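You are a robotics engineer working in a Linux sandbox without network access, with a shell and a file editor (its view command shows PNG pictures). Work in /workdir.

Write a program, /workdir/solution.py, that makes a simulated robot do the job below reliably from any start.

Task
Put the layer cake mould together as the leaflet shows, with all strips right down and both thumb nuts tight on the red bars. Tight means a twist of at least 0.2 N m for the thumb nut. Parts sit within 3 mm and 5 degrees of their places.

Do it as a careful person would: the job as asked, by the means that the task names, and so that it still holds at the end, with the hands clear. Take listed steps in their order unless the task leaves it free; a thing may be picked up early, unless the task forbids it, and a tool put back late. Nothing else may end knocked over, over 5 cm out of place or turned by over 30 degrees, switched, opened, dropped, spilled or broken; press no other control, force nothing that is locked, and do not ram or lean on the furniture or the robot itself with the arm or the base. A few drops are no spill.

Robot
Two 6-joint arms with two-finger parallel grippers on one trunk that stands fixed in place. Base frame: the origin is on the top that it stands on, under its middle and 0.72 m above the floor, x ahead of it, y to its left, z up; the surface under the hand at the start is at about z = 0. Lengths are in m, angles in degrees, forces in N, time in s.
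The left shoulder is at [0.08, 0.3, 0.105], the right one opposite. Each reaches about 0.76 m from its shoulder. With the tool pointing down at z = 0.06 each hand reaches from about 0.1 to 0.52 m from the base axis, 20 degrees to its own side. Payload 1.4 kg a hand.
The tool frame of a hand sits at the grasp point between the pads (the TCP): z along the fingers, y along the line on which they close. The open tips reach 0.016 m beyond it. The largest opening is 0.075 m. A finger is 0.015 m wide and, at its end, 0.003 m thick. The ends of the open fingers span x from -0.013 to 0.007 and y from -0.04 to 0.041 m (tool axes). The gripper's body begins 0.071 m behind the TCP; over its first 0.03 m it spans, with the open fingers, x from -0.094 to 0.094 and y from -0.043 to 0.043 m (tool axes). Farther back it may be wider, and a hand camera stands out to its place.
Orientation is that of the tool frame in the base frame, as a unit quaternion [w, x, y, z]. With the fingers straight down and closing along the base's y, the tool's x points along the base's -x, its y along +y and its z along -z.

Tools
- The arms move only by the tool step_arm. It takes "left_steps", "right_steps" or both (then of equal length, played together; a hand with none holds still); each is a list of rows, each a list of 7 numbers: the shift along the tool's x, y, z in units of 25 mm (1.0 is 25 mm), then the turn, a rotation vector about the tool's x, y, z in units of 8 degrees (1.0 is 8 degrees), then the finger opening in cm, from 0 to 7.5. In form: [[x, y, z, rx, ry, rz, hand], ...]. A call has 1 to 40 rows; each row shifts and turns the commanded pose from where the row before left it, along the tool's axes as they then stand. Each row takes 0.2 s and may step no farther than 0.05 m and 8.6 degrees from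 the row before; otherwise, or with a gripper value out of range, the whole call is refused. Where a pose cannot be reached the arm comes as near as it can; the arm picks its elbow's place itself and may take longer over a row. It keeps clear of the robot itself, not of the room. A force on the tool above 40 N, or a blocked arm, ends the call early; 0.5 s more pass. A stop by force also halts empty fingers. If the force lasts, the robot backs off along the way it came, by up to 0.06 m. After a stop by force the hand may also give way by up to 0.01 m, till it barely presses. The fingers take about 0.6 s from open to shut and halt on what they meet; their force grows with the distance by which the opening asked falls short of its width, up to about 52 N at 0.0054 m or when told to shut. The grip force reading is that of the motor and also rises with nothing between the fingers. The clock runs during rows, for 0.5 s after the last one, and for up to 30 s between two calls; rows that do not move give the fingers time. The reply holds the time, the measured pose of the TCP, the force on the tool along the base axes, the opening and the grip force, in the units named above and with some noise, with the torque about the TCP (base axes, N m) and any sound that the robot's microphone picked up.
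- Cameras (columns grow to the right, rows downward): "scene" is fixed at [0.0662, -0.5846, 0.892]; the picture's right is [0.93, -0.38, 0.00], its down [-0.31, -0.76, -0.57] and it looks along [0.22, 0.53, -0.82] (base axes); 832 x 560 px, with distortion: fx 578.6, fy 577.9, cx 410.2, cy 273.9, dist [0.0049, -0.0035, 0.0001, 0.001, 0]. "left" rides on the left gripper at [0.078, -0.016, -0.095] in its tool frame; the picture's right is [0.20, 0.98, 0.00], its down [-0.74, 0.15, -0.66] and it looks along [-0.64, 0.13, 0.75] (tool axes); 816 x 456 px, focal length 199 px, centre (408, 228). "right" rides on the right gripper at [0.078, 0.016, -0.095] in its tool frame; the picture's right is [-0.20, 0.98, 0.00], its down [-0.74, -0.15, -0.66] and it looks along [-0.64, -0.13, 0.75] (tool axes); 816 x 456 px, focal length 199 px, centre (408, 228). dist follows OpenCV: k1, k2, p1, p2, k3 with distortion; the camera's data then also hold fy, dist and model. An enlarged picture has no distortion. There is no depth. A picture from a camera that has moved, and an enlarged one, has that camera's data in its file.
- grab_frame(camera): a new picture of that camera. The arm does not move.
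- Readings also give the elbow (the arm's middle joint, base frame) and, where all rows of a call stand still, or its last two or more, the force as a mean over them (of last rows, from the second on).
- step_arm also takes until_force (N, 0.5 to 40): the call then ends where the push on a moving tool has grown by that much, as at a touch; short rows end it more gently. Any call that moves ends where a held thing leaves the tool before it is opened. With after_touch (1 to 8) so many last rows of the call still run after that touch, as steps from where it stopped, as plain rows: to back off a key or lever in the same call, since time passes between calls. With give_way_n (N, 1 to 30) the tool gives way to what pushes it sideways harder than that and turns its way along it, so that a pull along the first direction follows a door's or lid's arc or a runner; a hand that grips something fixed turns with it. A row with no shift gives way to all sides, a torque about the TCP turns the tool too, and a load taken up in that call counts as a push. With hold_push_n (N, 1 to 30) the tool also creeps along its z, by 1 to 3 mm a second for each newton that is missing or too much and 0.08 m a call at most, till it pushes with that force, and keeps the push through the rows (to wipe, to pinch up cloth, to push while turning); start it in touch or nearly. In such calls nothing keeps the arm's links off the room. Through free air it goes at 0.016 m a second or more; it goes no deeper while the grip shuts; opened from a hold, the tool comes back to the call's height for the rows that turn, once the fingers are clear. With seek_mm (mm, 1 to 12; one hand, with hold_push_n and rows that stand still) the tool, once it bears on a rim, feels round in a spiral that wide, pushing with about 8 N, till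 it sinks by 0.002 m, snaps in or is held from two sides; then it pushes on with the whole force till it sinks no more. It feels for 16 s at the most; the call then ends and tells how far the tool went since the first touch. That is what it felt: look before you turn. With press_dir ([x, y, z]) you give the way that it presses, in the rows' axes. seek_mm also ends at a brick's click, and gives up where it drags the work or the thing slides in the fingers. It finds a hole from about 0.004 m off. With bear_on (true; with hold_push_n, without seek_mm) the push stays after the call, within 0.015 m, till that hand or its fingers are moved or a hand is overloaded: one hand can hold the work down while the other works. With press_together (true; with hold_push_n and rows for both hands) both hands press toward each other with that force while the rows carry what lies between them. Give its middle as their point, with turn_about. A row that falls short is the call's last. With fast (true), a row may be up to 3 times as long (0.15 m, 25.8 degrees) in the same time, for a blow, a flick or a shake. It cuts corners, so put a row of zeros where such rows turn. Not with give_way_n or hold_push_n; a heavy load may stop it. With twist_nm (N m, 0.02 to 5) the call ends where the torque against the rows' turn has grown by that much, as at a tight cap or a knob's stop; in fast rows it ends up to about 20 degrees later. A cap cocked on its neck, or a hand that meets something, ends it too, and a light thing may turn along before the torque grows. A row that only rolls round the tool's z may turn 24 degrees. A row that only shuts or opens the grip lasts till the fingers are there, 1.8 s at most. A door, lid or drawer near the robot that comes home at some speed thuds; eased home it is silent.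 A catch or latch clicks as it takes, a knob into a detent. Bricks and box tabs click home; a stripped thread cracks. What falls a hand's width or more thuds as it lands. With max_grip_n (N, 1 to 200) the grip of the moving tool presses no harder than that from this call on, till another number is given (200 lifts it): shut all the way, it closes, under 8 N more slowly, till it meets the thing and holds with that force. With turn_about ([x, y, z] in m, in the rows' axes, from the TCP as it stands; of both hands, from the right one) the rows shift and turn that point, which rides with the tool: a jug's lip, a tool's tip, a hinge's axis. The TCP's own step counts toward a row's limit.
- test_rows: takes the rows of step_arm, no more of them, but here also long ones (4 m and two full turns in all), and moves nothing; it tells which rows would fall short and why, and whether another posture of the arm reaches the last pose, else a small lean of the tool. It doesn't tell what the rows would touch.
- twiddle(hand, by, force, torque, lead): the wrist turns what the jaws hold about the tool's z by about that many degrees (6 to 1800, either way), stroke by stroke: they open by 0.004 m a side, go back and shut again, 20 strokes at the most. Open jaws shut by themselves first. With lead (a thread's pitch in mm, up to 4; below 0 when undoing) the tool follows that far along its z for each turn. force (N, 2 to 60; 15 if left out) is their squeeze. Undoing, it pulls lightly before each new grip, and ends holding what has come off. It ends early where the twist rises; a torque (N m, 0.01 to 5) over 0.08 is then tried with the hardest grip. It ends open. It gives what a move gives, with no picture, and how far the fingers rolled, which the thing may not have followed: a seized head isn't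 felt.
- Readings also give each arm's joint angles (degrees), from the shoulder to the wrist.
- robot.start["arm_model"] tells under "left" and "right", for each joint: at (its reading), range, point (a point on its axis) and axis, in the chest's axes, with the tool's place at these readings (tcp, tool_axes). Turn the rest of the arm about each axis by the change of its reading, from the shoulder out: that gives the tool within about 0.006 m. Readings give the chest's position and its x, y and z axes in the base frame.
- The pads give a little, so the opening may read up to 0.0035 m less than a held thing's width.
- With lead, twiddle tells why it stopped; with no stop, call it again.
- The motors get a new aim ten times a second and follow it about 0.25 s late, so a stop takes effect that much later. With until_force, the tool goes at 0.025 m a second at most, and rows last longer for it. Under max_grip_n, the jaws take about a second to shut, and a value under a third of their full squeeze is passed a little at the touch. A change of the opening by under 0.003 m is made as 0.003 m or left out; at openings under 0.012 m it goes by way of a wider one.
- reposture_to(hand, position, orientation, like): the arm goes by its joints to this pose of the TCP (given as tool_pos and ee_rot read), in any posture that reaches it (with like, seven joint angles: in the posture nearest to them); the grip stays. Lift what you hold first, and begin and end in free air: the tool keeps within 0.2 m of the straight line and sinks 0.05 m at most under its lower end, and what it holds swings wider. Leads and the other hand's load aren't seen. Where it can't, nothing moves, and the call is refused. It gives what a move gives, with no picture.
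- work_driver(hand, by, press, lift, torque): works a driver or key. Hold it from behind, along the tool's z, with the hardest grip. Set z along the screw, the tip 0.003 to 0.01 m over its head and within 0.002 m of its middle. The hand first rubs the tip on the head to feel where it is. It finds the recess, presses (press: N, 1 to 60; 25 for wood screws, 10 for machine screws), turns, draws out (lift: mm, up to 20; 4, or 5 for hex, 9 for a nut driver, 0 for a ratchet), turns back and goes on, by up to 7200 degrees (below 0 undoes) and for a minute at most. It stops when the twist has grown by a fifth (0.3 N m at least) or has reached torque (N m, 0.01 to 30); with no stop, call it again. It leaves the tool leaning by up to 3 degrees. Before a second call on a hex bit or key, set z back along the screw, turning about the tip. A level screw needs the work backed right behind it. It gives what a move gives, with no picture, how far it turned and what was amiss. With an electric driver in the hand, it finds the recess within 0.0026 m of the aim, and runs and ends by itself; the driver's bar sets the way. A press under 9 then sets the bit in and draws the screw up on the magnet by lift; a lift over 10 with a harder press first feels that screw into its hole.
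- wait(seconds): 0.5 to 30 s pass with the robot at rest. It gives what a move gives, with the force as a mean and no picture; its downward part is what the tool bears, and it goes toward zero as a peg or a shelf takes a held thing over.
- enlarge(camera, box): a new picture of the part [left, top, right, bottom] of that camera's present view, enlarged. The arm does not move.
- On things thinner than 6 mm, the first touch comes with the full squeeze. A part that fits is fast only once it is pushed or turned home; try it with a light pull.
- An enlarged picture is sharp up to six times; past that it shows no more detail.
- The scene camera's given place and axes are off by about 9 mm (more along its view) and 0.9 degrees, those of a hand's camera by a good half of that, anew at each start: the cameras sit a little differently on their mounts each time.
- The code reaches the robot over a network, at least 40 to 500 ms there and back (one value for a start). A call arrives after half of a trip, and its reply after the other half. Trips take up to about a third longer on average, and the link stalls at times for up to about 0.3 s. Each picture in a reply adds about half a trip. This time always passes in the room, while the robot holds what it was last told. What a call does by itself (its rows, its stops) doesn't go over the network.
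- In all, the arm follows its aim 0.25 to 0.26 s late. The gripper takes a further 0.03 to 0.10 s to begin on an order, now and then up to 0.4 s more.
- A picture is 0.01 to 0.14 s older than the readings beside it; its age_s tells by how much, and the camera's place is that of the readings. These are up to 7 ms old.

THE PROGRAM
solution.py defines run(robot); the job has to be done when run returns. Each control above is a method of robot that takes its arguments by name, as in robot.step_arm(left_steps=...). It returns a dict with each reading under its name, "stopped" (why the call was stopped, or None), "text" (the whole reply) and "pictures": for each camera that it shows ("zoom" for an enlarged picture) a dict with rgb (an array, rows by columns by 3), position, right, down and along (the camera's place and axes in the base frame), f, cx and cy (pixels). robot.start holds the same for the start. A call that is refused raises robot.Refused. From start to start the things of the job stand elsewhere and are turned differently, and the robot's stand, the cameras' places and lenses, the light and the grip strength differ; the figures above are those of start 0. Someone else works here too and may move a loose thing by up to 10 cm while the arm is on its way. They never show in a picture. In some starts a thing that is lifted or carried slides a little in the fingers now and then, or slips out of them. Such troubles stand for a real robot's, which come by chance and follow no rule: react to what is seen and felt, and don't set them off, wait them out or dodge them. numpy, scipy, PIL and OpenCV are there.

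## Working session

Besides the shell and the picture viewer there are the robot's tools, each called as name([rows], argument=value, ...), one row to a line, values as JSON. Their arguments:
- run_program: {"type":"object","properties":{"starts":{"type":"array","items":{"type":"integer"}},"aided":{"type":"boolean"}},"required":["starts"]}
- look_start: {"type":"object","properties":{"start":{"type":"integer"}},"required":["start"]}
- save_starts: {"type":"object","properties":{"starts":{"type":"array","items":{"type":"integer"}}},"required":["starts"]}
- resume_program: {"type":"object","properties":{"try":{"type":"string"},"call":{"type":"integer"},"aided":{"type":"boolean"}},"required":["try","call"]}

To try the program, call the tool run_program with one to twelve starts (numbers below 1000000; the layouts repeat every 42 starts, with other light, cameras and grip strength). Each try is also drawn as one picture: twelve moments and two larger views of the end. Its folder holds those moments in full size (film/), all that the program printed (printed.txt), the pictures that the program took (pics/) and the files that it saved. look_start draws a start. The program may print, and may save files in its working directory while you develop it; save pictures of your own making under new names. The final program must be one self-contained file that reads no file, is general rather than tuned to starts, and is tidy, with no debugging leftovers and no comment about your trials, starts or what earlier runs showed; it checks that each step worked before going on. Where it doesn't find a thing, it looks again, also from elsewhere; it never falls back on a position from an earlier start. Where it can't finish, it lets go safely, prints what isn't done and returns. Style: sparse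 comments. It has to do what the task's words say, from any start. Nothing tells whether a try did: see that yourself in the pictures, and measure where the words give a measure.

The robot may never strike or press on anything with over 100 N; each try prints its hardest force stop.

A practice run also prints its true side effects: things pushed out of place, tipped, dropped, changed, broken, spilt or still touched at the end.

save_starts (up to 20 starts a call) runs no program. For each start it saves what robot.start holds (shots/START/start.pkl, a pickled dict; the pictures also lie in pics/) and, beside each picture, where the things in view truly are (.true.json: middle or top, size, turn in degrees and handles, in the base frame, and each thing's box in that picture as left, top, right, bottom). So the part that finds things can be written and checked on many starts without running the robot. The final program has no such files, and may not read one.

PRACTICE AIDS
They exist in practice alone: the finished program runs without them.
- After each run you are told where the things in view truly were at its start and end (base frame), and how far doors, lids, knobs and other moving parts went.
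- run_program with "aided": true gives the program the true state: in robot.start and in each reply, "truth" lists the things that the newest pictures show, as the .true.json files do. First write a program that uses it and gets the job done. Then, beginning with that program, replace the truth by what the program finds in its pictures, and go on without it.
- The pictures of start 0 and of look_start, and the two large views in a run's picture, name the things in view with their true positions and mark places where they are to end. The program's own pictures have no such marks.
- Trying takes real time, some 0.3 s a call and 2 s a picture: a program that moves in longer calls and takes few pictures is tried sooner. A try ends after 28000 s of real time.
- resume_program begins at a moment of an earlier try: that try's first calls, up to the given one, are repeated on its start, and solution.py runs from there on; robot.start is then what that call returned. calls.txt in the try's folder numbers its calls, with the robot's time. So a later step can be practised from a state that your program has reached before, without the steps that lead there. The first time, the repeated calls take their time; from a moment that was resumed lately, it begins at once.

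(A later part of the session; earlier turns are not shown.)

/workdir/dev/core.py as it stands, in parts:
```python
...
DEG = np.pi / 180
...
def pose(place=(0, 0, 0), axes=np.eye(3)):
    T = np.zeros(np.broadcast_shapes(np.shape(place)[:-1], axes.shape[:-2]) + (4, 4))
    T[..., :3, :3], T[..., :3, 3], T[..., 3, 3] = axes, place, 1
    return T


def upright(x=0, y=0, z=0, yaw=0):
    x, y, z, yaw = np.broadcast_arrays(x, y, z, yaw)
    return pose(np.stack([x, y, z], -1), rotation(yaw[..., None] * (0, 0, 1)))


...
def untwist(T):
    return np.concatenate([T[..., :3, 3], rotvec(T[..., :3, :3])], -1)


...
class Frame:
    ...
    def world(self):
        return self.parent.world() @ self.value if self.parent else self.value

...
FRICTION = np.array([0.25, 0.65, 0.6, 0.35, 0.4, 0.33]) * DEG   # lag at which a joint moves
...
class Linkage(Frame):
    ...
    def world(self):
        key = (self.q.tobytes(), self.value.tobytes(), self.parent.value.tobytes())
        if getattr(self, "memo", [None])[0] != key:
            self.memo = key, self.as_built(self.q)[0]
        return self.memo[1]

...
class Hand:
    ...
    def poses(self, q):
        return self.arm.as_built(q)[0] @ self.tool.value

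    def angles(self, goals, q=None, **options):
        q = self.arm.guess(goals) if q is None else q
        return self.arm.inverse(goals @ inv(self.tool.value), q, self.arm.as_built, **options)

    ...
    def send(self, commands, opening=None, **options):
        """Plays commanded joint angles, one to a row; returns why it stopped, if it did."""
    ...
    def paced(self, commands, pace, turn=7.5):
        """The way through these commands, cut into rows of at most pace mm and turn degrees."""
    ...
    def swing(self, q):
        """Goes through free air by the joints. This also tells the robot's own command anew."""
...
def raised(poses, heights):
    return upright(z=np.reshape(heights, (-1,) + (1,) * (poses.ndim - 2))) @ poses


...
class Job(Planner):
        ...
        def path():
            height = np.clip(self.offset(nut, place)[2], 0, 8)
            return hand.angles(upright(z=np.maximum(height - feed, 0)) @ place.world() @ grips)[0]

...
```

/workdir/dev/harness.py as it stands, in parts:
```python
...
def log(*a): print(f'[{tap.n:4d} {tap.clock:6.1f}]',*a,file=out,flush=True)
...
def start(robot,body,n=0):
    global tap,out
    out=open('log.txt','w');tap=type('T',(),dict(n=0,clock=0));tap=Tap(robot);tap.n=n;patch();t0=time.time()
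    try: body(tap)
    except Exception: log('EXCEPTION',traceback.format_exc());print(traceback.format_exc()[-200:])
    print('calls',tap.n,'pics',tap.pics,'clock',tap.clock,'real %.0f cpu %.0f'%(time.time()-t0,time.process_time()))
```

```bash
cd /workdir/runs; cut -c1-220 024_start4/log.txt | sed -n '/plan long/,$p' | head -230
```

```text
[  54   65.2] plan long strip 0.57 left lean 0 [15.5 -0.  44. ] to base plate [  0.  -67.5   9. ]
[  55   71.0]   swing right [-30. -25. 113.  75.  90.   0.] miss [ 0.02  0.04  0.13  0.17 -0.72 -0.1 ] sag [-0.06  0.06  0.07 -0.12 -0.07  0.02]
[  56   71.8]   follow right miss [ 0.09  0.19 -0.13 -0.01  0.   -0.1 ] [ 0.64 -0.21 -0.15  0.02 -0.06  0.19] F [0.5 0.9 0. ] gap 74.9
[  57   73.1]   swing left [ 14.3   10.2   93.4   76.45  89.14 -68.74] miss [ 0.   -0.41  0.41 -0.03  0.34 -0.03] sag [ 0.18  0.29 -0.26 -0.03  0.04  0.17]
[  58   73.9]   follow left miss [-0.13 -0.25  0.01  0.12  0.15  0.26] [-1.31  0.52  1.34  0.16 -0.1   0.38] F [ 6.5 -1.6  1.8] gap 74.9
[  59   73.9]   confirm left long strip holder blur 2.6 sup 0.78 chi 16 moved [ 0.95 -0.29  0.03 -0.   -0.01 -0.14] l0.80/98 l0.81/212 l0.77/170 l0.72/214 l0.82/188
[  60   76.1]   follow left miss [-0.16 -0.49  0.24 -0.11 -0.2  -0.39] [-0.46  0.19  1.24  0.26  0.32 -0.22] F [1.2 0.6 2. ] gap 19.8
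[  61   76.1]   confirm left long strip holder blur 1.4 sup 0.76 chi 12 moved [ 0.79 -0.02 -0.02 -0.01 -0.   -0.08] l0.79/78 l0.78/183 l0.77/203 l0.70/170 l0.78/195
[  62   77.9]   follow left miss [-0.06 -0.23  0.05 -0.12 -0.13 -0.09] [ 0.19 -0.4   0.77  0.23  0.23 -0.03] F [0.6 0.5 2.3] gap 19.8
[  62   77.9]   settle left [-0.14 -0.5   0.88  0.22  0.23 -0.03]
[  63   79.2]   grip left 0 gap 4.2 58.5
[  64   80.8]   follow left miss [ 0.18 -0.12  0.17  0.23  0.2   0.08] [-0.25  1.68  0.13 -0.18 -0.29 -0.1 ] F [ 3.3 -0.4 -2.1] gap 4.2
[  65   82.4]   follow left miss [-0.26 -0.1   0.12 -0.02  0.12 -0.18] [-1.83 -0.15  0.1   0.05 -0.13  0.07] F [-0.3 -0.3 -4.1] gap 4.2
[  66   83.8]   swing left [ 72.41  36.06  50.    78.    90.03 -79.38] miss [-0.38  0.24 -0.2   0.32  0.22 -0.18] sag [ 0.05 -0.07 -0.08  0.    0.09  0.08]
[  67   84.6]   follow left miss [ 0.11  0.09 -0.03  0.04  0.23  0.21] [ 0.19  0.26 -0.4  -0.06 -0.22  0.1 ] F [-4.1 10.7 -7. ] gap 4.2
[  68   84.6]   confirm left long strip blur 5.7 sup 0.83 chi 2 moved [ 0.49  0.32  0.06  0.12  0.06 -0.11] l0.83/126
[  68   84.6]   confirm left base plate blur 4.4 sup 0.88 chi 4 moved [ 0.27  0.04  0.01  0.01 -0.    0.07] b0.88/639
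[  68   84.6]   held [ 14.99  -0.33 -42.57   0.28   0.2  179.91]
[  69   88.2]   follow left miss [-0.19  0.69 -0.93  0.36 -0.   -0.45] [-1.72 -1.98 -0.95 -0.11  0.02 -0.26] F [ 1.4 -4.9  0.8] gap 4.2
[  74   99.1]   settle left [-0.35  0.05  0.02  0.22 -0.09  0.1 ]
[  75   99.1]   confirm left long strip blur 3.7 sup 0.86 chi 1 moved [ 0.18 -0.01 -0.25 -0.16 -0.25 -0.02] l0.86/129
[  75   99.1]   confirm left base plate blur 5.7 sup 0.82 chi 6 moved [-0.14  0.14  0.03  0.01  0.   -0.06] b0.82/581
[  75   99.1]   held [ 14.82  -0.32 -42.79   0.67  -0.08 179.88]
[  79  108.5]   settle left [ 0.31  0.13 -0.12 -0.17  0.05 -0.04]
[  80  108.5]   confirm left long strip blur 4.3 sup 0.82 chi 0 moved [-0.   -0.   -0.15 -0.08 -0.02 -0.01] l0.82/132
[  80  108.5]   confirm left base plate blur 5.5 sup 0.82 chi 3 moved [-0.11 -0.11  0.01  0.    0.   -0.  ] b0.82/584
[  80  108.5]   held [ 14.82  -0.32 -42.94   0.69  -0.22 179.87]
[  85  120.0]   settle left [ 0.12 -1.71  0.68  0.42 -0.01  0.06]
[  86  120.0]   confirm left long strip blur 4.0 sup 0.83 chi 0 moved [ 0.04  0.02 -0.06  0.01 -0.04  0.  ] l0.83/132
[  86  120.0]   confirm left base plate blur 5.2 sup 0.83 chi 1 moved [0.1  0.07 0.   0.   0.   0.01] b0.83/552
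[  86  120.0]   held [ 14.78  -0.34 -43.     0.75  -0.21 179.87]
[  90  129.2]   settle left [ 0.22 -0.4   0.25  0.07 -0.02 -0.04]
[  91  129.2]   confirm left long strip blur 4.5 sup 0.82 chi 0 moved [-0.01  0.01 -0.07 -0.02  0.   -0.  ] l0.82/132
[  91  129.2]   confirm left base plate blur 5.0 sup 0.82 chi 1 moved [ 0.22 -0.01 -0.    0.    0.   -0.  ] b0.82/584
[  91  129.2]   held [ 14.78  -0.35 -43.07   0.75  -0.25 179.86]
[  92  131.9]   settle left [ 0.26 -0.2  -0.39  0.02 -0.08  0.07]
[  93  131.9]   confirm left long strip blur 3.3 sup 0.82 chi 0 moved [-0.01 -0.   -0.07 -0.02  0.02  0.  ] l0.82/132
[  93  131.9]   confirm left base plate blur 4.0 sup 0.80 chi 2 moved [0.13 0.05 0.   0.   0.   0.03] b0.80/584
[  93  131.9]   held [ 14.79  -0.35 -43.15   0.72  -0.29 179.86]
[  94  134.2]   follow left miss [ 0.03  0.13  0.39 -0.75  0.05  0.06] [-0.15 -1.23 -2.67  0.21 -0.08  0.03] F [0.3 0.  3.9] gap 4.2
[  94  134.2] lowered long strip off [ 0.2  -1.41  1.72 -0.22 -0.08 -0.03] F [0.3 0.  3.9] gap 4.2
[  95  135.4]   follow left miss [-0.02  0.56  1.47 -1.99  0.05 -0.01] [ -0.62  -1.03 -10.56  -0.05  -0.04   0.02] F [ 2.8 -7.3  8.2] gap 4.2
[  95  135.4] lowered long strip off [ 0.71 -1.04  1.59  0.05 -0.04 -0.02] F [ 2.8 -7.3  8.2] gap 4.2
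[  97  136.3]   confirm left long strip blur 4.6 sup 0.82 chi 0 moved [-0.    0.01 -0.03 -0.   -0.02 -0.01] l0.82/98
[  97  136.3]   confirm left base plate blur 5.6 sup 0.84 chi 3 moved [-0.65 -0.44  0.    0.    0.   -0.08] b0.84/545
[  97  136.3]   held [ 14.79  -0.36 -43.18   0.74  -0.29 179.86]
[  97  136.3] seen long strip off [ 2.13 -3.16  2.63  0.05  0.02 -0.17] F [ 2.5 -4.5  0.7] gap 4.2 truth [0.253, -0.11, 0.035] -170.0 0 [0.013, 0.057]
[  98  137.6]   follow left miss [ 0.13  0.28 -0.01  0.14  0.16  0.21] [ 0.62  0.72 -1.93 -0.42 -0.1   0.09] F [-3.1  8.9 -2.5] gap 4.2
[ 103  148.5]   settle left [-0.24  0.88  0.77  0.08  0.12  0.28]
[ 104  148.5]   confirm left long strip blur 4.3 sup 0.83 chi 0 moved [ 0.03  0.01 -0.11 -0.   -0.04  0.01] l0.83/133
[ 104  148.5]   confirm left base plate blur 5.3 sup 0.83 chi 0 moved [-0.11  0.02  0.    0.    0.    0.02] b0.83/582
[ 104  148.5]   held [ 14.76  -0.37 -43.29   0.8   -0.29 179.87]
[ 109  159.9]   settle left [ 0.02  0.37 -0.24 -0.12  0.23 -0.  ]
[ 110  159.9]   confirm left long strip blur 4.7 sup 0.77 chi 9 moved [ 0.78 -0.04 -1.98 -0.01 -1.29  0.02] l0.77/131
[ 110  159.9]   confirm left base plate blur 4.7 sup 0.82 chi 1 moved [0.07 0.28 0.   0.   0.   0.04] b0.82/585
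[ 110  159.9]   held [ 13.96  -0.32 -45.26   2.82  -0.32 179.87]
[ 115  171.4]   settle left [-0.76 -0.73  0.92  0.22  0.    0.  ]
[ 116  171.4]   confirm left long strip blur 4.2 sup 0.68 chi 2 moved [ 0.47  0.01 -0.97 -0.02 -0.73 -0.01] l0.68/134
[ 116  171.4]   confirm left base plate blur 5.0 sup 0.83 chi 1 moved [-0.03 -0.03  0.    0.    0.   -0.04] b0.83/554
[ 116  171.4]   held [ 13.46  -0.33 -46.22   3.97  -0.35 179.84]
[ 121  182.8]   settle left [ 0.73  0.05 -1.18 -0.17  0.03  0.06]
[ 122  182.8]   confirm left long strip blur 3.6 sup 0.83 chi 0 moved [ 0.01 -0.   -0.46 -0.07 -0.    0.01] l0.83/134
[ 122  182.8]   confirm left base plate blur 4.9 sup 0.82 chi 2 moved [0.47 0.05 0.   0.   0.   0.09] b0.82/592
[ 122  182.8]   held [ 13.42  -0.32 -46.68   3.97  -0.47 179.85]
[ 123  185.5]   settle left [ 0.06 -0.17 -0.35  0.02  0.11  0.16]
[ 124  185.5]   confirm left long strip blur 3.9 sup 0.84 chi 0 moved [-0.01 -0.   -0.17 -0.03  0.01  0.01] l0.84/135
[ 124  185.5]   confirm left base plate blur 3.8 sup 0.83 chi 0 moved [0.09 0.08 0.   0.   0.   0.03] b0.83/590
[ 124  185.5]   held [ 13.42  -0.32 -46.85   3.94  -0.53 179.86]
[ 125  187.7]   follow left miss [ 0.04  0.09  0.33 -0.51  0.04  0.15] [ 0.17 -0.52 -2.02  0.09 -0.05  0.11] F [ 0.4 -4.8  4.4] gap 3.9
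[ 125  187.7] lowered long strip off [-0.09 -0.61  1.05 -0.1  -0.05 -0.11] F [ 0.4 -4.8  4.4] gap 3.9
[ 126  188.9]   follow left miss [-0.08  0.3   1.75 -2.12  0.05 -0.02] [-0.63 -0.46 -9.85  0.06 -0.06  0.06] F [ 1.5 -5.9  7.1] gap 3.9
[ 126  188.9] lowered long strip off [ 1.09 -0.56  0.8  -0.06 -0.06 -0.06] F [ 1.5 -5.9  7.1] gap 3.9
[ 128  189.9]   confirm left long strip blur 3.7 sup 0.81 chi 0 moved [ 0.17  0.01 -0.08 -0.03 -0.24 -0.01] l0.81/100
[ 128  189.9]   confirm left base plate blur 4.8 sup 0.83 chi 0 moved [ 0.12 -0.08 -0.   -0.    0.    0.02] b0.83/556
[ 128  189.9]   held [ 13.24  -0.33 -46.92   4.32  -0.57 179.84]
[ 128  189.9] seen long strip off [ 1.96 -3.66  1.75 -0.2  -0.27 -0.11] F [ 0.3 -2.5  0.5] gap 3.9 truth [0.253, -0.109, 0.035] -170.0 0 [0.013, 0.057]
[ 129  191.4]   follow left miss [ 0.15  0.11  0.21 -0.23  0.18  0.13] [ 0.69 -0.09 -1.55 -0.1  -0.17 -0.03] F [-3.8  8.6 -2.8] gap 3.9
[ 131  195.8]   settle left [ 0.15 -0.17  0.51  0.13 -0.02 -0.17]
[ 132  195.8]   confirm left long strip blur 4.0 sup 0.80 chi 0 moved [-0.08  0.01 -0.02  0.02  0.1   0.  ] l0.80/135
[ 132  195.8]   confirm left base plate blur 5.3 sup 0.81 chi 0 moved [ 0.01  0.02  0.    0.    0.   -0.07] b0.81/558
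[ 132  195.8]   held [ 13.32  -0.33 -46.94   4.17  -0.54 179.85]
[ 133  198.3]   settle left [-0.1   0.35  0.07  0.04  0.11  0.2 ]
[ 134  198.3]   confirm left long strip blur 3.4 sup 0.81 chi 0 moved [-0.05  0.01 -0.05  0.    0.07  0.  ] l0.81/135
[ 134  198.3]   confirm left base plate blur 4.4 sup 0.82 chi 0 moved [ 0.06 -0.03 -0.   -0.    0.    0.02] b0.82/559
[ 134  198.3]   held [ 13.37  -0.34 -46.99   4.06  -0.53 179.86]
[ 135  201.0]   settle left [ 0.03  0.06 -0.13 -0.06 -0.   -0.17]
[ 136  201.0]   confirm left long strip blur 4.1 sup 0.78 chi 0 moved [-0.02  0.    0.    0.    0.03  0.  ] l0.78/136
[ 136  201.0]   confirm left base plate blur 3.6 sup 0.80 chi 0 moved [ 0.15  0.03 -0.    0.    0.    0.05] b0.80/558
[ 136  201.0]   held [ 13.4   -0.34 -46.99   4.01  -0.53 179.86]
[ 140  210.4]   settle left [ 0.51 -0.22 -0.19  0.08  0.   -0.02]
[ 141  210.4]   confirm left long strip blur 3.5 sup 0.81 chi 0 moved [-0.03  0.   -0.02  0.    0.04  0.  ] l0.81/136
[ 141  210.4]   confirm left base plate blur 4.7 sup 0.81 chi 0 moved [ 0.02  0.05  0.    0.    0.   -0.  ] b0.81/558
[ 141  210.4]   held [ 13.42  -0.34 -47.01   3.94  -0.52 179.87]
[ 144  217.4]   settle left [ 0.11 -0.1   1.01  0.07  0.03  0.  ]
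[ 145  217.4]   confirm left long strip blur 3.5 sup 0.81 chi 0 moved [ 0.01  0.   -0.02  0.    0.    0.  ] l0.81/136
[ 145  217.4]   confirm left base plate blur 4.5 sup 0.83 chi 1 moved [-0.27 -0.13 -0.    0.    0.   -0.03] b0.83/559
[ 145  217.4]   held [ 13.41  -0.35 -47.02   3.94  -0.52 179.87]
[ 146  219.8]   follow left miss [ 0.19  0.05  0.39 -0.46  0.04  0.05] [ 1.34 -0.41 -2.03  0.02 -0.04 -0.13] F [ 2.6 -8.6  6.3] gap 3.9
[ 146  219.8] lowered long strip off [-1.17 -0.46  1.04 -0.02 -0.05  0.13] F [ 2.6 -8.6  6.3] gap 3.9
[ 147  221.0]   follow left miss [-0.15  0.62  1.24 -1.57 -0.07 -0.03] [ -0.77  -0.09 -10.05  -0.28   0.1    0.12] F [ 2.  -6.5  7.5] gap 3.9
[ 147  221.0] lowered long strip off [ 1.15  0.11  1.02  0.27  0.1  -0.13] F [ 2.  -6.5  7.5] gap 3.9
[ 149  222.0]   confirm left long strip blur 3.6 sup 0.81 chi 0 moved [ 0.15  0.   -0.03 -0.03 -0.18 -0.01] l0.81/99
[ 149  222.0]   confirm left base plate blur 5.2 sup 0.82 chi 2 moved [-0.55 -0.14  0.    0.    0.   -0.1 ] b0.82/555
[ 149  222.0]   held [ 13.26  -0.35 -47.05   4.23  -0.56 179.86]
[ 149  222.0] seen long strip off [ 0.14 -2.89  1.67  0.22 -0.05  0.03] F [-0.3  1.4 -0.4] gap 3.9 truth [0.255, -0.109, 0.035] -170.0 0 [0.013, 0.057]
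[ 150  223.4]   follow left miss [ 0.13  0.54 -0.14  0.22  0.01  0.19] [ 1.1   0.63 -3.38 -0.61  0.06  0.05] F [-1.1  7.3 -1.6] gap 3.9
[ 155  234.4]   settle left [-0.88 -0.84  1.55  0.25 -0.04  0.23]
[ 156  234.4]   confirm left long strip blur 4.1 sup 0.77 chi 0 moved [-0.09  0.01 -0.01  0.03  0.09  0.  ] l0.77/137
[ 156  234.4]   confirm left base plate blur 4.9 sup 0.80 chi 2 moved [ 0.29  0.21  0.    0.   -0.    0.06] b0.80/560
[ 156  234.4]   held [ 13.34  -0.35 -47.06   4.09  -0.5  179.86]
[ 157  237.2]   settle left [-0.17 -0.23  0.07  0.14  0.02  0.13]
[ 158  237.2]   confirm left long strip blur 3.6 sup 0.82 chi 0 moved [-0.06 -0.01 -0.08 -0.02  0.11  0.01] l0.82/136
[ 158  237.2]   confirm left base plate blur 4.7 sup 0.83 chi 0 moved [ 0.16 -0.14  0.    0.    0.    0.04] b0.83/589
[ 158  237.2]   held [ 13.4   -0.35 -47.14   3.92  -0.53 179.87]
[ 163  248.5]   settle left [ 0.22  1.   -0.83 -0.2  -0.01 -0.16]
[ 164  248.5]   confirm left long strip blur 3.5 sup 0.80 chi 0 moved [ 0.16 -0.   -0.03 -0.03 -0.2  -0.01] l0.80/137
[ 164  248.5]   confirm left base plate blur 4.8 sup 0.82 chi 1 moved [-0.17 -0.19 -0.   -0.    0.   -0.08] b0.82/591
[ 164  248.5]   held [ 13.24  -0.34 -47.17   4.24  -0.58 179.86]
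[ 167  255.7]   settle left [-0.35  0.33 -0.   -0.03 -0.01  0.06]
[ 168  255.7]   confirm left long strip blur 3.3 sup 0.83 chi 0 moved [-0.13 -0.01 -0.01 -0.01  0.15  0.01] l0.83/137
[ 168  255.7]   confirm left base plate blur 4.6 sup 0.82 chi 0 moved [-0.01  0.05 -0.   -0.    0.   -0.01] b0.82/590
[ 168  255.7]   held [ 13.37  -0.34 -47.19   3.99  -0.59 179.87]
[ 170  260.7]   settle left [-0.1   0.41 -0.17 -0.16  0.06  0.06]
[ 171  260.7]   confirm left long strip blur 4.1 sup 0.80 chi 0 moved [ 0.16 -0.    0.03  0.   -0.2  -0.02] l0.80/137
[ 171  260.7]   confirm left base plate blur 5.1 sup 0.83 chi 1 moved [0.26 0.15 0.   0.   0.   0.05] b0.83/587
[ 171  260.7]   held [ 13.21  -0.34 -47.15   4.31  -0.59 179.85]
[ 172  263.0]   follow left miss [ 0.04  0.12  0.26 -0.49  0.06  0.04] [ 0.09 -0.75 -1.96  0.1  -0.07  0.01] F [ 0.5 -3.9  2.7] gap 3.9
[ 172  263.0] lowered long strip off [ 0.02 -0.87  0.97 -0.1  -0.07 -0.  ] F [ 0.5 -3.9  2.7] gap 3.9
[ 173  264.1]   follow left miss [-0.04  0.57  1.24 -1.68  0.06  0.08] [-0.35 -0.64 -9.62 -0.14 -0.05  0.11] F [ 1.9 -6.1  8.2] gap 3.9
[ 173  264.1] lowered long strip off [ 0.82 -0.58  0.6   0.13 -0.05 -0.12] F [ 1.9 -6.1  8.2] gap 3.9
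[ 175  265.1]   confirm left long strip blur 3.1 sup 0.80 chi 0 moved [ 0.08 -0.    0.13 -0.01 -0.14 -0.  ] l0.80/100
[ 175  265.1]   confirm left base plate blur 5.7 sup 0.82 chi 0 moved [-0.19  0.03 -0.    0.    0.    0.02] b0.82/547
[ 175  265.1]   held [ 13.14  -0.34 -47.02   4.54  -0.6  179.84]
[ 175  265.1] seen long strip off [ 3.31 -2.16  1.62  0.08 -0.2  -0.14] F [-1.2  2.8 -2. ] gap 3.9 truth [0.252, -0.111, 0.035] -170.0 0 [0.013, 0.057]
[ 176  266.6]   follow left miss [ 0.04  0.15  0.6  -0.07  0.19  0.08] [ 0.11  2.42 -3.64 -0.69 -0.12  0.03] F [-1.5  0.7 -1.7] gap 3.9
[ 179  273.1]   settle left [-0.28 -0.12  0.96  0.02 -0.01  0.04]
[ 180  273.1]   confirm left long strip blur 4.1 sup 0.83 chi 0 moved [-0.17  0.   -0.04  0.03  0.23  0.01] l0.83/138
[ 180  273.1]   confirm left base plate blur 5.0 sup 0.82 chi 0 moved [0.25 0.01 0.   0.   0.   0.03] b0.82/590
[ 180  273.1]   held [ 13.3   -0.34 -47.06   4.17  -0.55 179.86]
[ 181  275.9]   settle left [-0.23 -0.18 -0.19  0.03  0.11  0.17]
[ 182  275.9]   confirm left long strip blur 3.3 sup 0.83 chi 0 moved [-0.11 -0.01 -0.04 -0.    0.17  0.01] l0.83/137
[ 182  275.9]   confirm left base plate blur 4.1 sup 0.83 chi 0 moved [0.26 0.01 0.   0.   0.   0.05] b0.83/591
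[ 182  275.9]   held [ 13.41  -0.33 -47.1    3.91  -0.56 179.88]
[ 187  287.3]   settle left [ 0.85  1.84 -0.95 -0.31  0.01  0.03]
[ 188  287.3]   confirm left long strip blur 3.4 sup 0.80 chi 0 moved [ 0.17  0.   -0.01 -0.02 -0.21 -0.01] l0.80/136
[ 188  287.3]   confirm left base plate blur 4.3 sup 0.81 chi 1 moved [ 0.09  0.16 -0.   -0.   -0.   -0.02] b0.81/596
[ 188  287.3]   held [ 13.24  -0.33 -47.11   4.24  -0.58 179.87]
[ 189  289.4]   follow left miss [-0.04 -0.03  0.35 -0.4  -0.    0.1 ] [-0.26  0.   -1.34  0.08 -0.01  0.14] F [ 0.8 -1.   1.8] gap 3.9
[ 189  289.4] lowered long strip off [ 0.31 -0.07  0.25 -0.08 -0.01 -0.14] F [ 0.8 -1.   1.8] gap 3.9
[ 190  290.6]   follow left miss [-0.27  0.23  1.1  -1.09 -0.68 -0.47] [ 0.12  0.57 -7.1  -0.17  0.7  -0.21] F [ 1.2 -7.1  7.7] gap 3.9
[ 190  290.6] lowered long strip off [-0.37  0.59 -1.75  0.18  0.7   0.2 ] F [ 1.2 -7.1  7.7] gap 3.9
[ 192  291.6]   confirm left long strip blur 4.7 sup 0.78 chi 0 moved [-0.13 -0.    0.03  0.    0.17  0.01] l0.78/100
[ 192  291.6]   confirm left base plate blur 4.9 sup 0.81 chi 0 moved [ 0.04 -0.13 -0.   -0.   -0.    0.04] b0.81/585
[ 192  291.6]   held [ 13.38  -0.33 -47.09   3.98  -0.58 179.88]
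[ 192  291.6] seen long strip off [-0.1   0.12 -1.    0.16  0.96  0.2 ] F [-0.5 -0.1 -1. ] gap 3.9 truth [0.255, -0.113, 0.033] -169.0 1 [0.009, 0.056]
[ 193  293.4]   grip left 20 gap 20.0 0.0
[ 194  294.9]   follow left miss [0.08 0.13 0.17 0.13 0.09 0.04] [ 0.54  1.23 -1.68 -0.43 -0.04 -0.05] F [-0.8  1.7 -2.9] gap 20.0
[ 195  294.9]   confirm left base plate blur 4.1 sup 0.81 chi 4 moved [ 0.02  0.29  0.   -0.   -0.   -0.02] b0.84/614 l0.78/181
[ 195  294.9] released long strip off [-0.33  0.95 -0.63  1.1   1.15  0.22] F [-0.8  1.7 -2.9] gap 20.0 truth [0.254, -0.113, 0.031] -169.0 0 [0.009, 0.053]
[ 195  294.9] SNAPSHOT install
[ 195  294.9] plan long strip 0.36 left lean 0 [15.5 -0.  44. ] to base plate [ 0.  67.5  9. ]
[ 196  297.9]   follow left miss [ 0.02  0.05  0.11  0.01 -0.19 -0.19] [ 0.82  0.23 -0.97 -0.14  0.21 -0.22] F [ 1.1 -2.   1. ] gap 20.0
[ 197  299.4]   swing left [ 17.68   1.87 102.7   75.4   89.05 -65.57] miss [-0.59  1.38 -1.7   0.99 -0.47 -0.47] sag [ 0.44 -1.23  1.63 -0.67 -0.04  0.41]
[ 198  300.1]   follow left miss [-0.34  1.17 -1.62  0.67  0.07 -0.37] [ 0.15 -4.9   1.98 -0.18 -0.14 -0.03] F [-5.6  0.8 -3. ] gap 20.0
[ 199  300.1]   confirm left long strip holder blur 1.1 sup 0.80 chi 4 moved [-0.03  0.3  -0.02  0.01  0.    0.21] l0.61/146 l0.80/212 l0.83/173 l0.83/206
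[ 200  302.4]   follow left miss [-0.36  0.99 -1.69  0.53  0.15 -0.11] [ 0.47 -6.15  2.82  0.21 -0.06  0.25] F [ 0.  -0.1  2.9] gap 20.0
[ 201  302.4]   confirm left long strip holder blur 1.1 sup 0.75 chi 2 moved [ 0.09  0.14 -0.01  0.03 -0.    0.01] l0.77/78 l0.79/197 l0.71/136 l0.74/197
[ 202  304.1]   follow left miss [-0.25  2.13  0.93 -1.85 -0.84 -0.06] [  1.45  -0.43 -13.79  -1.43   0.29   0.19] F [ 0.5 -2.1 13.5] gap 20.0
[ 207  314.1] TEXT step_arm stopped in row 4 (left hand): the force on the tool passed its limit at 140 N (the readings are from after the stop); the commanded pose is now the measured one ['stops so far: 1, the hardest 
[ 207  314.1] PRINT Once more, as the left arm was stopped: stopped in row 4 (left hand): the force on the tool passed its limit at 140 N (the readings are from after the stop); the commanded pose is now the measured one
[ 207  314.1] SNAPSHOT recover
[ 207  314.1] plan long strip 0.36 left lean 0 [15.5 -0.  44. ] to base plate [ 0.  67.5  9. ]
[ 208  315.8] TEXT step_arm None ['stops so far: 1, the hardest at 140 N']
[ 208  315.8]   follow left miss [-0.15 -1.61  0.93  0.66  0.2  -0.06] [-4.08  6.29  3.38  0.11 -0.17  0.09] F [-1.2  1.8 -3. ] gap 20.0
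[ 209  316.7] TEXT reposture_to None ['stops so far: 1, the hardest at 140 N']
[ 209  316.7]   swing left [ 17.6    1.93 102.68  75.27  89.06 -65.4 ] miss [ 0.79 -2.94 -4.21  4.85  2.06  0.4 ] sag [-0.76  4.18  4.08 -4.72 -2.89 -0.79]
[ 210  317.5] TEXT step_arm None ['stops so far: 1, the hardest at 140 N']
[ 210  317.5]   follow left miss [ 0.48 -3.29 -4.15  4.55  2.08  0.39] [-3.35 -1.   33.76  3.46 -0.78 -0.16] F [-1.2  0.   0.3] gap 20.0
[ 211  317.5]   confirm left long strip holder blur 1.3 sup 0.75 chi 7 moved [ 0.54 -0.43 -0.    0.02 -0.   -0.06] l0.67/85 l0.82/204 l0.74/179 l0.64/178
[ 212  319.6] TEXT step_arm None ['stops so far: 1, the hardest at 140 N']
[ 212  319.6]   follow left miss [ 0.53 -3.97 -3.93  4.64  2.18  0.34] [-1.08 -6.57 34.89  3.84 -0.7  -0.27] F [0.2 0.6 2.6] gap 20.0
[ 213  319.6]   confirm left long strip holder blur 1.4 sup 0.57 chi 2 moved [-0.07  0.05 -0.01  0.02  0.   -0.03] l0.75/69 l0.78/179 l0.65/123 l0.25/162
[ 213  319.6] PRINT Once more, as the long strip is not where it was
[ 213  319.6] SNAPSHOT recover
[ 213  319.6] plan long strip 0.36 left lean 0 [15.5 -0.  44. ] to base plate [ 0.  67.5  9. ]
[ 214  321.9] TEXT step_arm None ['stops so far: 1, the hardest at 140 N']
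[ 214  321.9]   follow left miss [ 0.35 -3.58 -3.46  4.11  0.99  0.35] [-1.24  3.14 30.98  3.07  0.22 -0.15] F [-1.2 -0.4 -2.2] gap 20.0
[ 215  322.7] TEXT reposture_to None ['stops so far: 1, the hardest at 140 N']
[ 215  322.7]   swing left [ 17.84   1.39 103.2   74.77  89.2  -65.25] miss [ 0.36 -3.29 -2.12  3.14  1.89  0.15] sag [-0.36  3.28  3.18 -3.82 -1.99 -0.46]
[ 216  323.5] TEXT step_arm None ['stops so far: 1, the hardest at 140 N']
[ 216  323.5]   follow left miss [ 0.38 -3.2  -2.29  3.27  1.98  0.16] [-4.97  1.79 25.43  2.81 -0.93 -0.27] F [4.2 0.1 2.2] gap 20.0
[ 217  323.5]   confirm left long strip holder blur 1.2 sup 0.76 chi 4 moved [-0.06  0.12 -0.    0.01  0.   -0.04] l0.77/85 l0.82/197 l0.78/190 l0.66/178
[ 218  325.7] TEXT step_arm None ['stops so far: 1, the hardest at 140 N']
[ 218  325.7]   follow left miss [ 0.01 -3.08 -3.08  3.39  1.72  0.16] [-2.41 -6.51 27.2   3.22 -0.46  0.1 ] F [1.5 1.1 2.2] gap 20.0
[ 219  325.7]   confirm left long strip holder blur 1.3 sup 0.58 chi 2 moved [ 0.03 -0.04 -0.    0.02  0.   -0.01] l0.73/71 l0.78/180 l0.71/126 l0.28/177
[ 219  325.7] PRINT Once more, as the long strip is not where it was
[ 219  325.7] SNAPSHOT recover
[ 219  325.7] plan long strip 0.36 left lean 0 [15.5 -0.  44. ] to base plate [ 0.  67.5  9. ]
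[ 220  327.7] TEXT step_arm None ['stops so far: 1, the hardest at 140 N']
[ 220  327.7]   follow left miss [ 0.37 -2.56 -2.61  3.14  0.73  0.42] [-0.73  2.77 22.8   2.15  0.12 -0.03] F [-0.6  0.3 -3.8] gap 20.0
[ 221  328.5] TEXT reposture_to None ['stops so far: 1, the hardest at 140 N']
[ 221  328.5]   swing left [ 17.92   1.13 103.52  74.42  89.36 -65.2 ] miss [ 0.19 -2.38 -1.32  1.9   1.38  0.39] sag [-0.13  2.38  2.28 -2.92 -1.17 -0.25]
[ 222  329.3] TEXT step_arm None ['stops so far: 1, the hardest at 140 N']
[ 222  329.3]   follow left miss [ 0.01 -2.27 -1.4   2.11  1.26  0.39] [-4.44  1.56 16.96  1.93 -0.53  0.36] F [3.5 0.6 1.1] gap 20.0
[ 223  329.3]   confirm left long strip holder blur 1.1 sup 0.77 chi 3 moved [-0.19 -0.02 -0.    0.01 -0.    0.02] l0.71/90 l0.82/207 l0.78/197 l0.68/181
[ 224  331.4] TEXT step_arm None ['stops so far: 1, the hardest at 140 N']
[ 224  331.4]   follow left miss [-0.   -2.19 -2.23  2.6   0.84  0.01] [-1.06 -3.53 19.38  1.99 -0.03 -0.01] F [2.2 0.3 1.8] gap 20.0
[ 225  331.4]   confirm left long strip holder blur 1.3 sup 0.59 chi 1 moved [ 0.1   0.08 -0.    0.01  0.   -0.  ] l0.74/72 l0.77/192 l0.67/135 l0.32/193
[ 225  331.4] PRINT Once more, as the long strip is not where it was
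[ 225  331.4] SNAPSHOT recover
[ 225  331.4] plan long strip 0.36 left lean 0 [15.5 -0.  44. ] to base plate [ 0.  67.5  9. ]
[ 226  333.3] TEXT step_arm None ['stops so far: 1, the hardest at 140 N']
[ 226  333.3]   follow left miss [ 0.41 -2.02 -1.53  2.29  0.12  0.38] [ 0.27  4.03 15.57  1.2   0.38 -0.05] F [-1.6 -1.2 -2.6] gap 20.0
[ 227  334.1] TEXT reposture_to None ['stops so far: 1, the hardest at 140 N']
[ 227  334.1]   swing left [ 17.96   0.86 103.72  74.17  89.48 -65.13] miss [ 0.04 -1.16 -0.59  1.48  0.69 -0.03] sag [-0.    1.48  1.38 -2.02 -0.58 -0.01]
[ 228  334.9] TEXT step_arm None ['stops so far: 1, the hardest at 140 N']
[ 228  334.9]   follow left miss [ 0.04 -1.17 -0.6   1.48  0.69 -0.03] [-3.18  2.71  8.43  0.55 -0.51 -0.07] F [3.1 0.2 0.7] gap 20.0
[ 229  334.9]   confirm left long strip holder blur 1.0 sup 0.75 chi 1 moved [ 0.05  0.06 -0.    0.   -0.   -0.04] l0.78/97 l0.85/207 l0.75/213 l0.54/150
[ 230  337.2] TEXT step_arm None ['stops so far: 1, the hardest at 140 N']
[ 230  337.2]   follow left miss [-0.19 -1.37 -1.33  1.49  0.41  0.05] [-1.16 -2.37 11.78  1.27  0.12  0.23] F [0.3 0.  2.1] gap 20.0
[ 231  337.2]   confirm left long strip holder blur 1.3 sup 0.59 chi 1 moved [-0.16  0.05 -0.    0.01  0.    0.05] l0.69/76 l0.78/197 l0.66/153 l0.29/193
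[ 231  337.2] PRINT Once more, as the long strip is not where it was
[ 231  337.2] SNAPSHOT recover
[ 231  337.2] plan long strip 0.36 left lean 0 [15.5 -0.  44. ] to base plate [ 0.  67.5  9. ]
[ 232  339.2] TEXT step_arm None ['stops so far: 1, the hardest at 140 N']
[ 232  339.2]   follow left miss [ 0.15 -0.69 -1.02  1.31  0.04  0.05] [ 0.08  1.37  7.53  0.38  0.12 -0.11] F [-0.4  0.2 -3.8] gap 20.0
[ 233  340.0] TEXT reposture_to None ['stops so far: 1, the hardest at 140 N']
[ 233  340.0]   swing left [ 17.96   0.65 103.97  73.91  89.56 -65.11] miss [ 0.   -0.82 -0.32  0.3   0.4   0.08] sag [-0.    0.67  0.6  -1.12 -0.24  0.01]
[ 234  340.8] TEXT step_arm None ['stops so far: 1, the hardest at 140 N']
[ 234  340.8]   follow left miss [ 0.24 -0.57 -0.32  0.34  0.48  0.09] [-0.23 -0.05  4.2   0.7  -0.21 -0.15] F [ 3.6 -1.8  0.9] gap 20.0
```

```bash
cat > /workdir/solution.py <<'E'
import sys; sys.path.insert(0,'/workdir/dev')
import harness as H
from core import *
def body(robot):
    job=Job(robot);h=job.hands[0];A=h.arm
    rng=np.random.default_rng(1)
    D=pose(axes=np.diag([1.,-1,-1]))
    def err(q): return untwist(inv(h.poses(q))@h.tool.world())/H.U
    def row(tag,q): H.log(tag,'lag',(h.command-A.q)/DEG,'miss',(q-A.q)/DEG,'xyz',err(q)[:3],'F',h.force,robot.last['left_wrist_torque'])
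    for G in (upright(254,-113,120,np.pi+10*DEG)@D,upright(300,200,120,np.pi)@D):
        q0,m=h.angles(G);H.log('goal',q0/DEG,m)
        h.sag[:]=0;h.swing(q0);h.sag[:]=0
        q1=h.angles(raised(G,-10)[0],q0)[0]
        for k in range(4):
            for q in (q1,q0):
                h.send(h.paced([q],3));row('plain',q)
        shakes = np.outer(np.arange(8, 1, -1) / 4 * (-1) ** np.arange(7), FRICTION * (1, 1, -1, 1, 1, 1))
        for k in range(6):
            h.send([*(q0+shakes),q0]);row('shake',q0)
        for q in (q1,q0):
            h.send(h.paced([q],3));row('plain',q)
        h.swing(q0+.1*DEG);row('swing',q0)
        for j in range(6):
            for d in list(range(1,7))+list(range(5,-7,-1))+[-3,0]:
                if j in(1,2,3) or d%2==0:
                    q=q0.copy();q[j]+=d*.2*DEG;h.send([q]);H.log('ramp',j,'%.1f'%(d*.2),(A.q-q0)/DEG)
def run(robot): H.start(robot,body)
E
```

```text
(no output)
```

run_program(starts=[4])

```text
start 4: the program ran to its end; ended at 199 s after 216 calls; force stops 0; side effects: none; picture: runs/025_start4/film.png
truly, at the start (base frame, m): mould base plate middle [0.242, -0.046, 0.039], turned 10.0 degrees; long mould strip middle [0.243, 0.264, 0.031], turned -84.0 degrees; long mould strip middle [0.283, 0.268, 0.031], turned -84.0 degrees; long mould strip middle [0.322, 0.272, 0.031], turned -84.0 degrees; long mould strip middle [0.362, 0.276, 0.031], turned -84.0 degrees; cross mould strip middle [0.237, -0.35, 0.029], turned -78.0 degrees; cross mould strip middle [0.276, -0.341, 0.029], turned -78.0 degrees; cross mould strip middle [0.315, -0.333, 0.029], turned -78.0 degrees; clamp bar middle [0.394, -0.304, 0.008], turned -91.0 degrees; clamp bar middle [0.456, -0.298, 0.008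], turned 72.0 degrees; thumb nut middle [0.5, 0.038, 0.008], turned -10.0 degrees; thumb nut middle [0.434, 0.266, 0.008], turned -130.0 degrees; long strip holder middle [0.302, 0.27, 0.011], turned -84.0 degrees; cross strip holder middle [0.276, -0.341, 0.011], turned -78.0 degrees; sieve middle [0.67, -0.49, 0.046], turned -100.0 degrees; leaflet middle [0.664, -0.055, 0.133], turned -93.0 degrees
truly, at the end (base frame, m): mould base plate middle [0.242, -0.046, 0.039], turned 10.0 degrees; long mould strip middle [0.243, 0.264, 0.031], turned -84.0 degrees; long mould strip middle [0.283, 0.268, 0.031], turned -84.0 degrees; long mould strip middle [0.322, 0.272, 0.031], turned -84.0 degrees; long mould strip middle [0.362, 0.276, 0.031], turned -84.0 degrees; cross mould strip middle [0.237, -0.35, 0.029], turned -78.0 degrees; cross mould strip middle [0.276, -0.341, 0.029], turned -78.0 degrees; cross mould strip middle [0.315, -0.333, 0.029], turned -78.0 degrees; clamp bar middle [0.394, -0.304, 0.008], turned -91.0 degrees; clamp bar middle [0.456, -0.298, 0.008], turned 72.0 degrees; thumb nut middle [0.5, 0.038, 0.008], turned -10.0 degrees; thumb nut middle [0.434, 0.266, 0.008], turned -130.0 degrees; long strip holder middle [0.302, 0.27, 0.011], turned -84.0 degrees; cross strip holder middle [0.276, -0.341, 0.011], turned -78.0 degrees; sieve middle [0.67, -0.49, 0.046], turned -100.0 degrees; leaflet middle [0.664, -0.055, 0.133], turned -93.0 degrees
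calls 216 pics 0 clock 198.5 real 120 cpu 1
```

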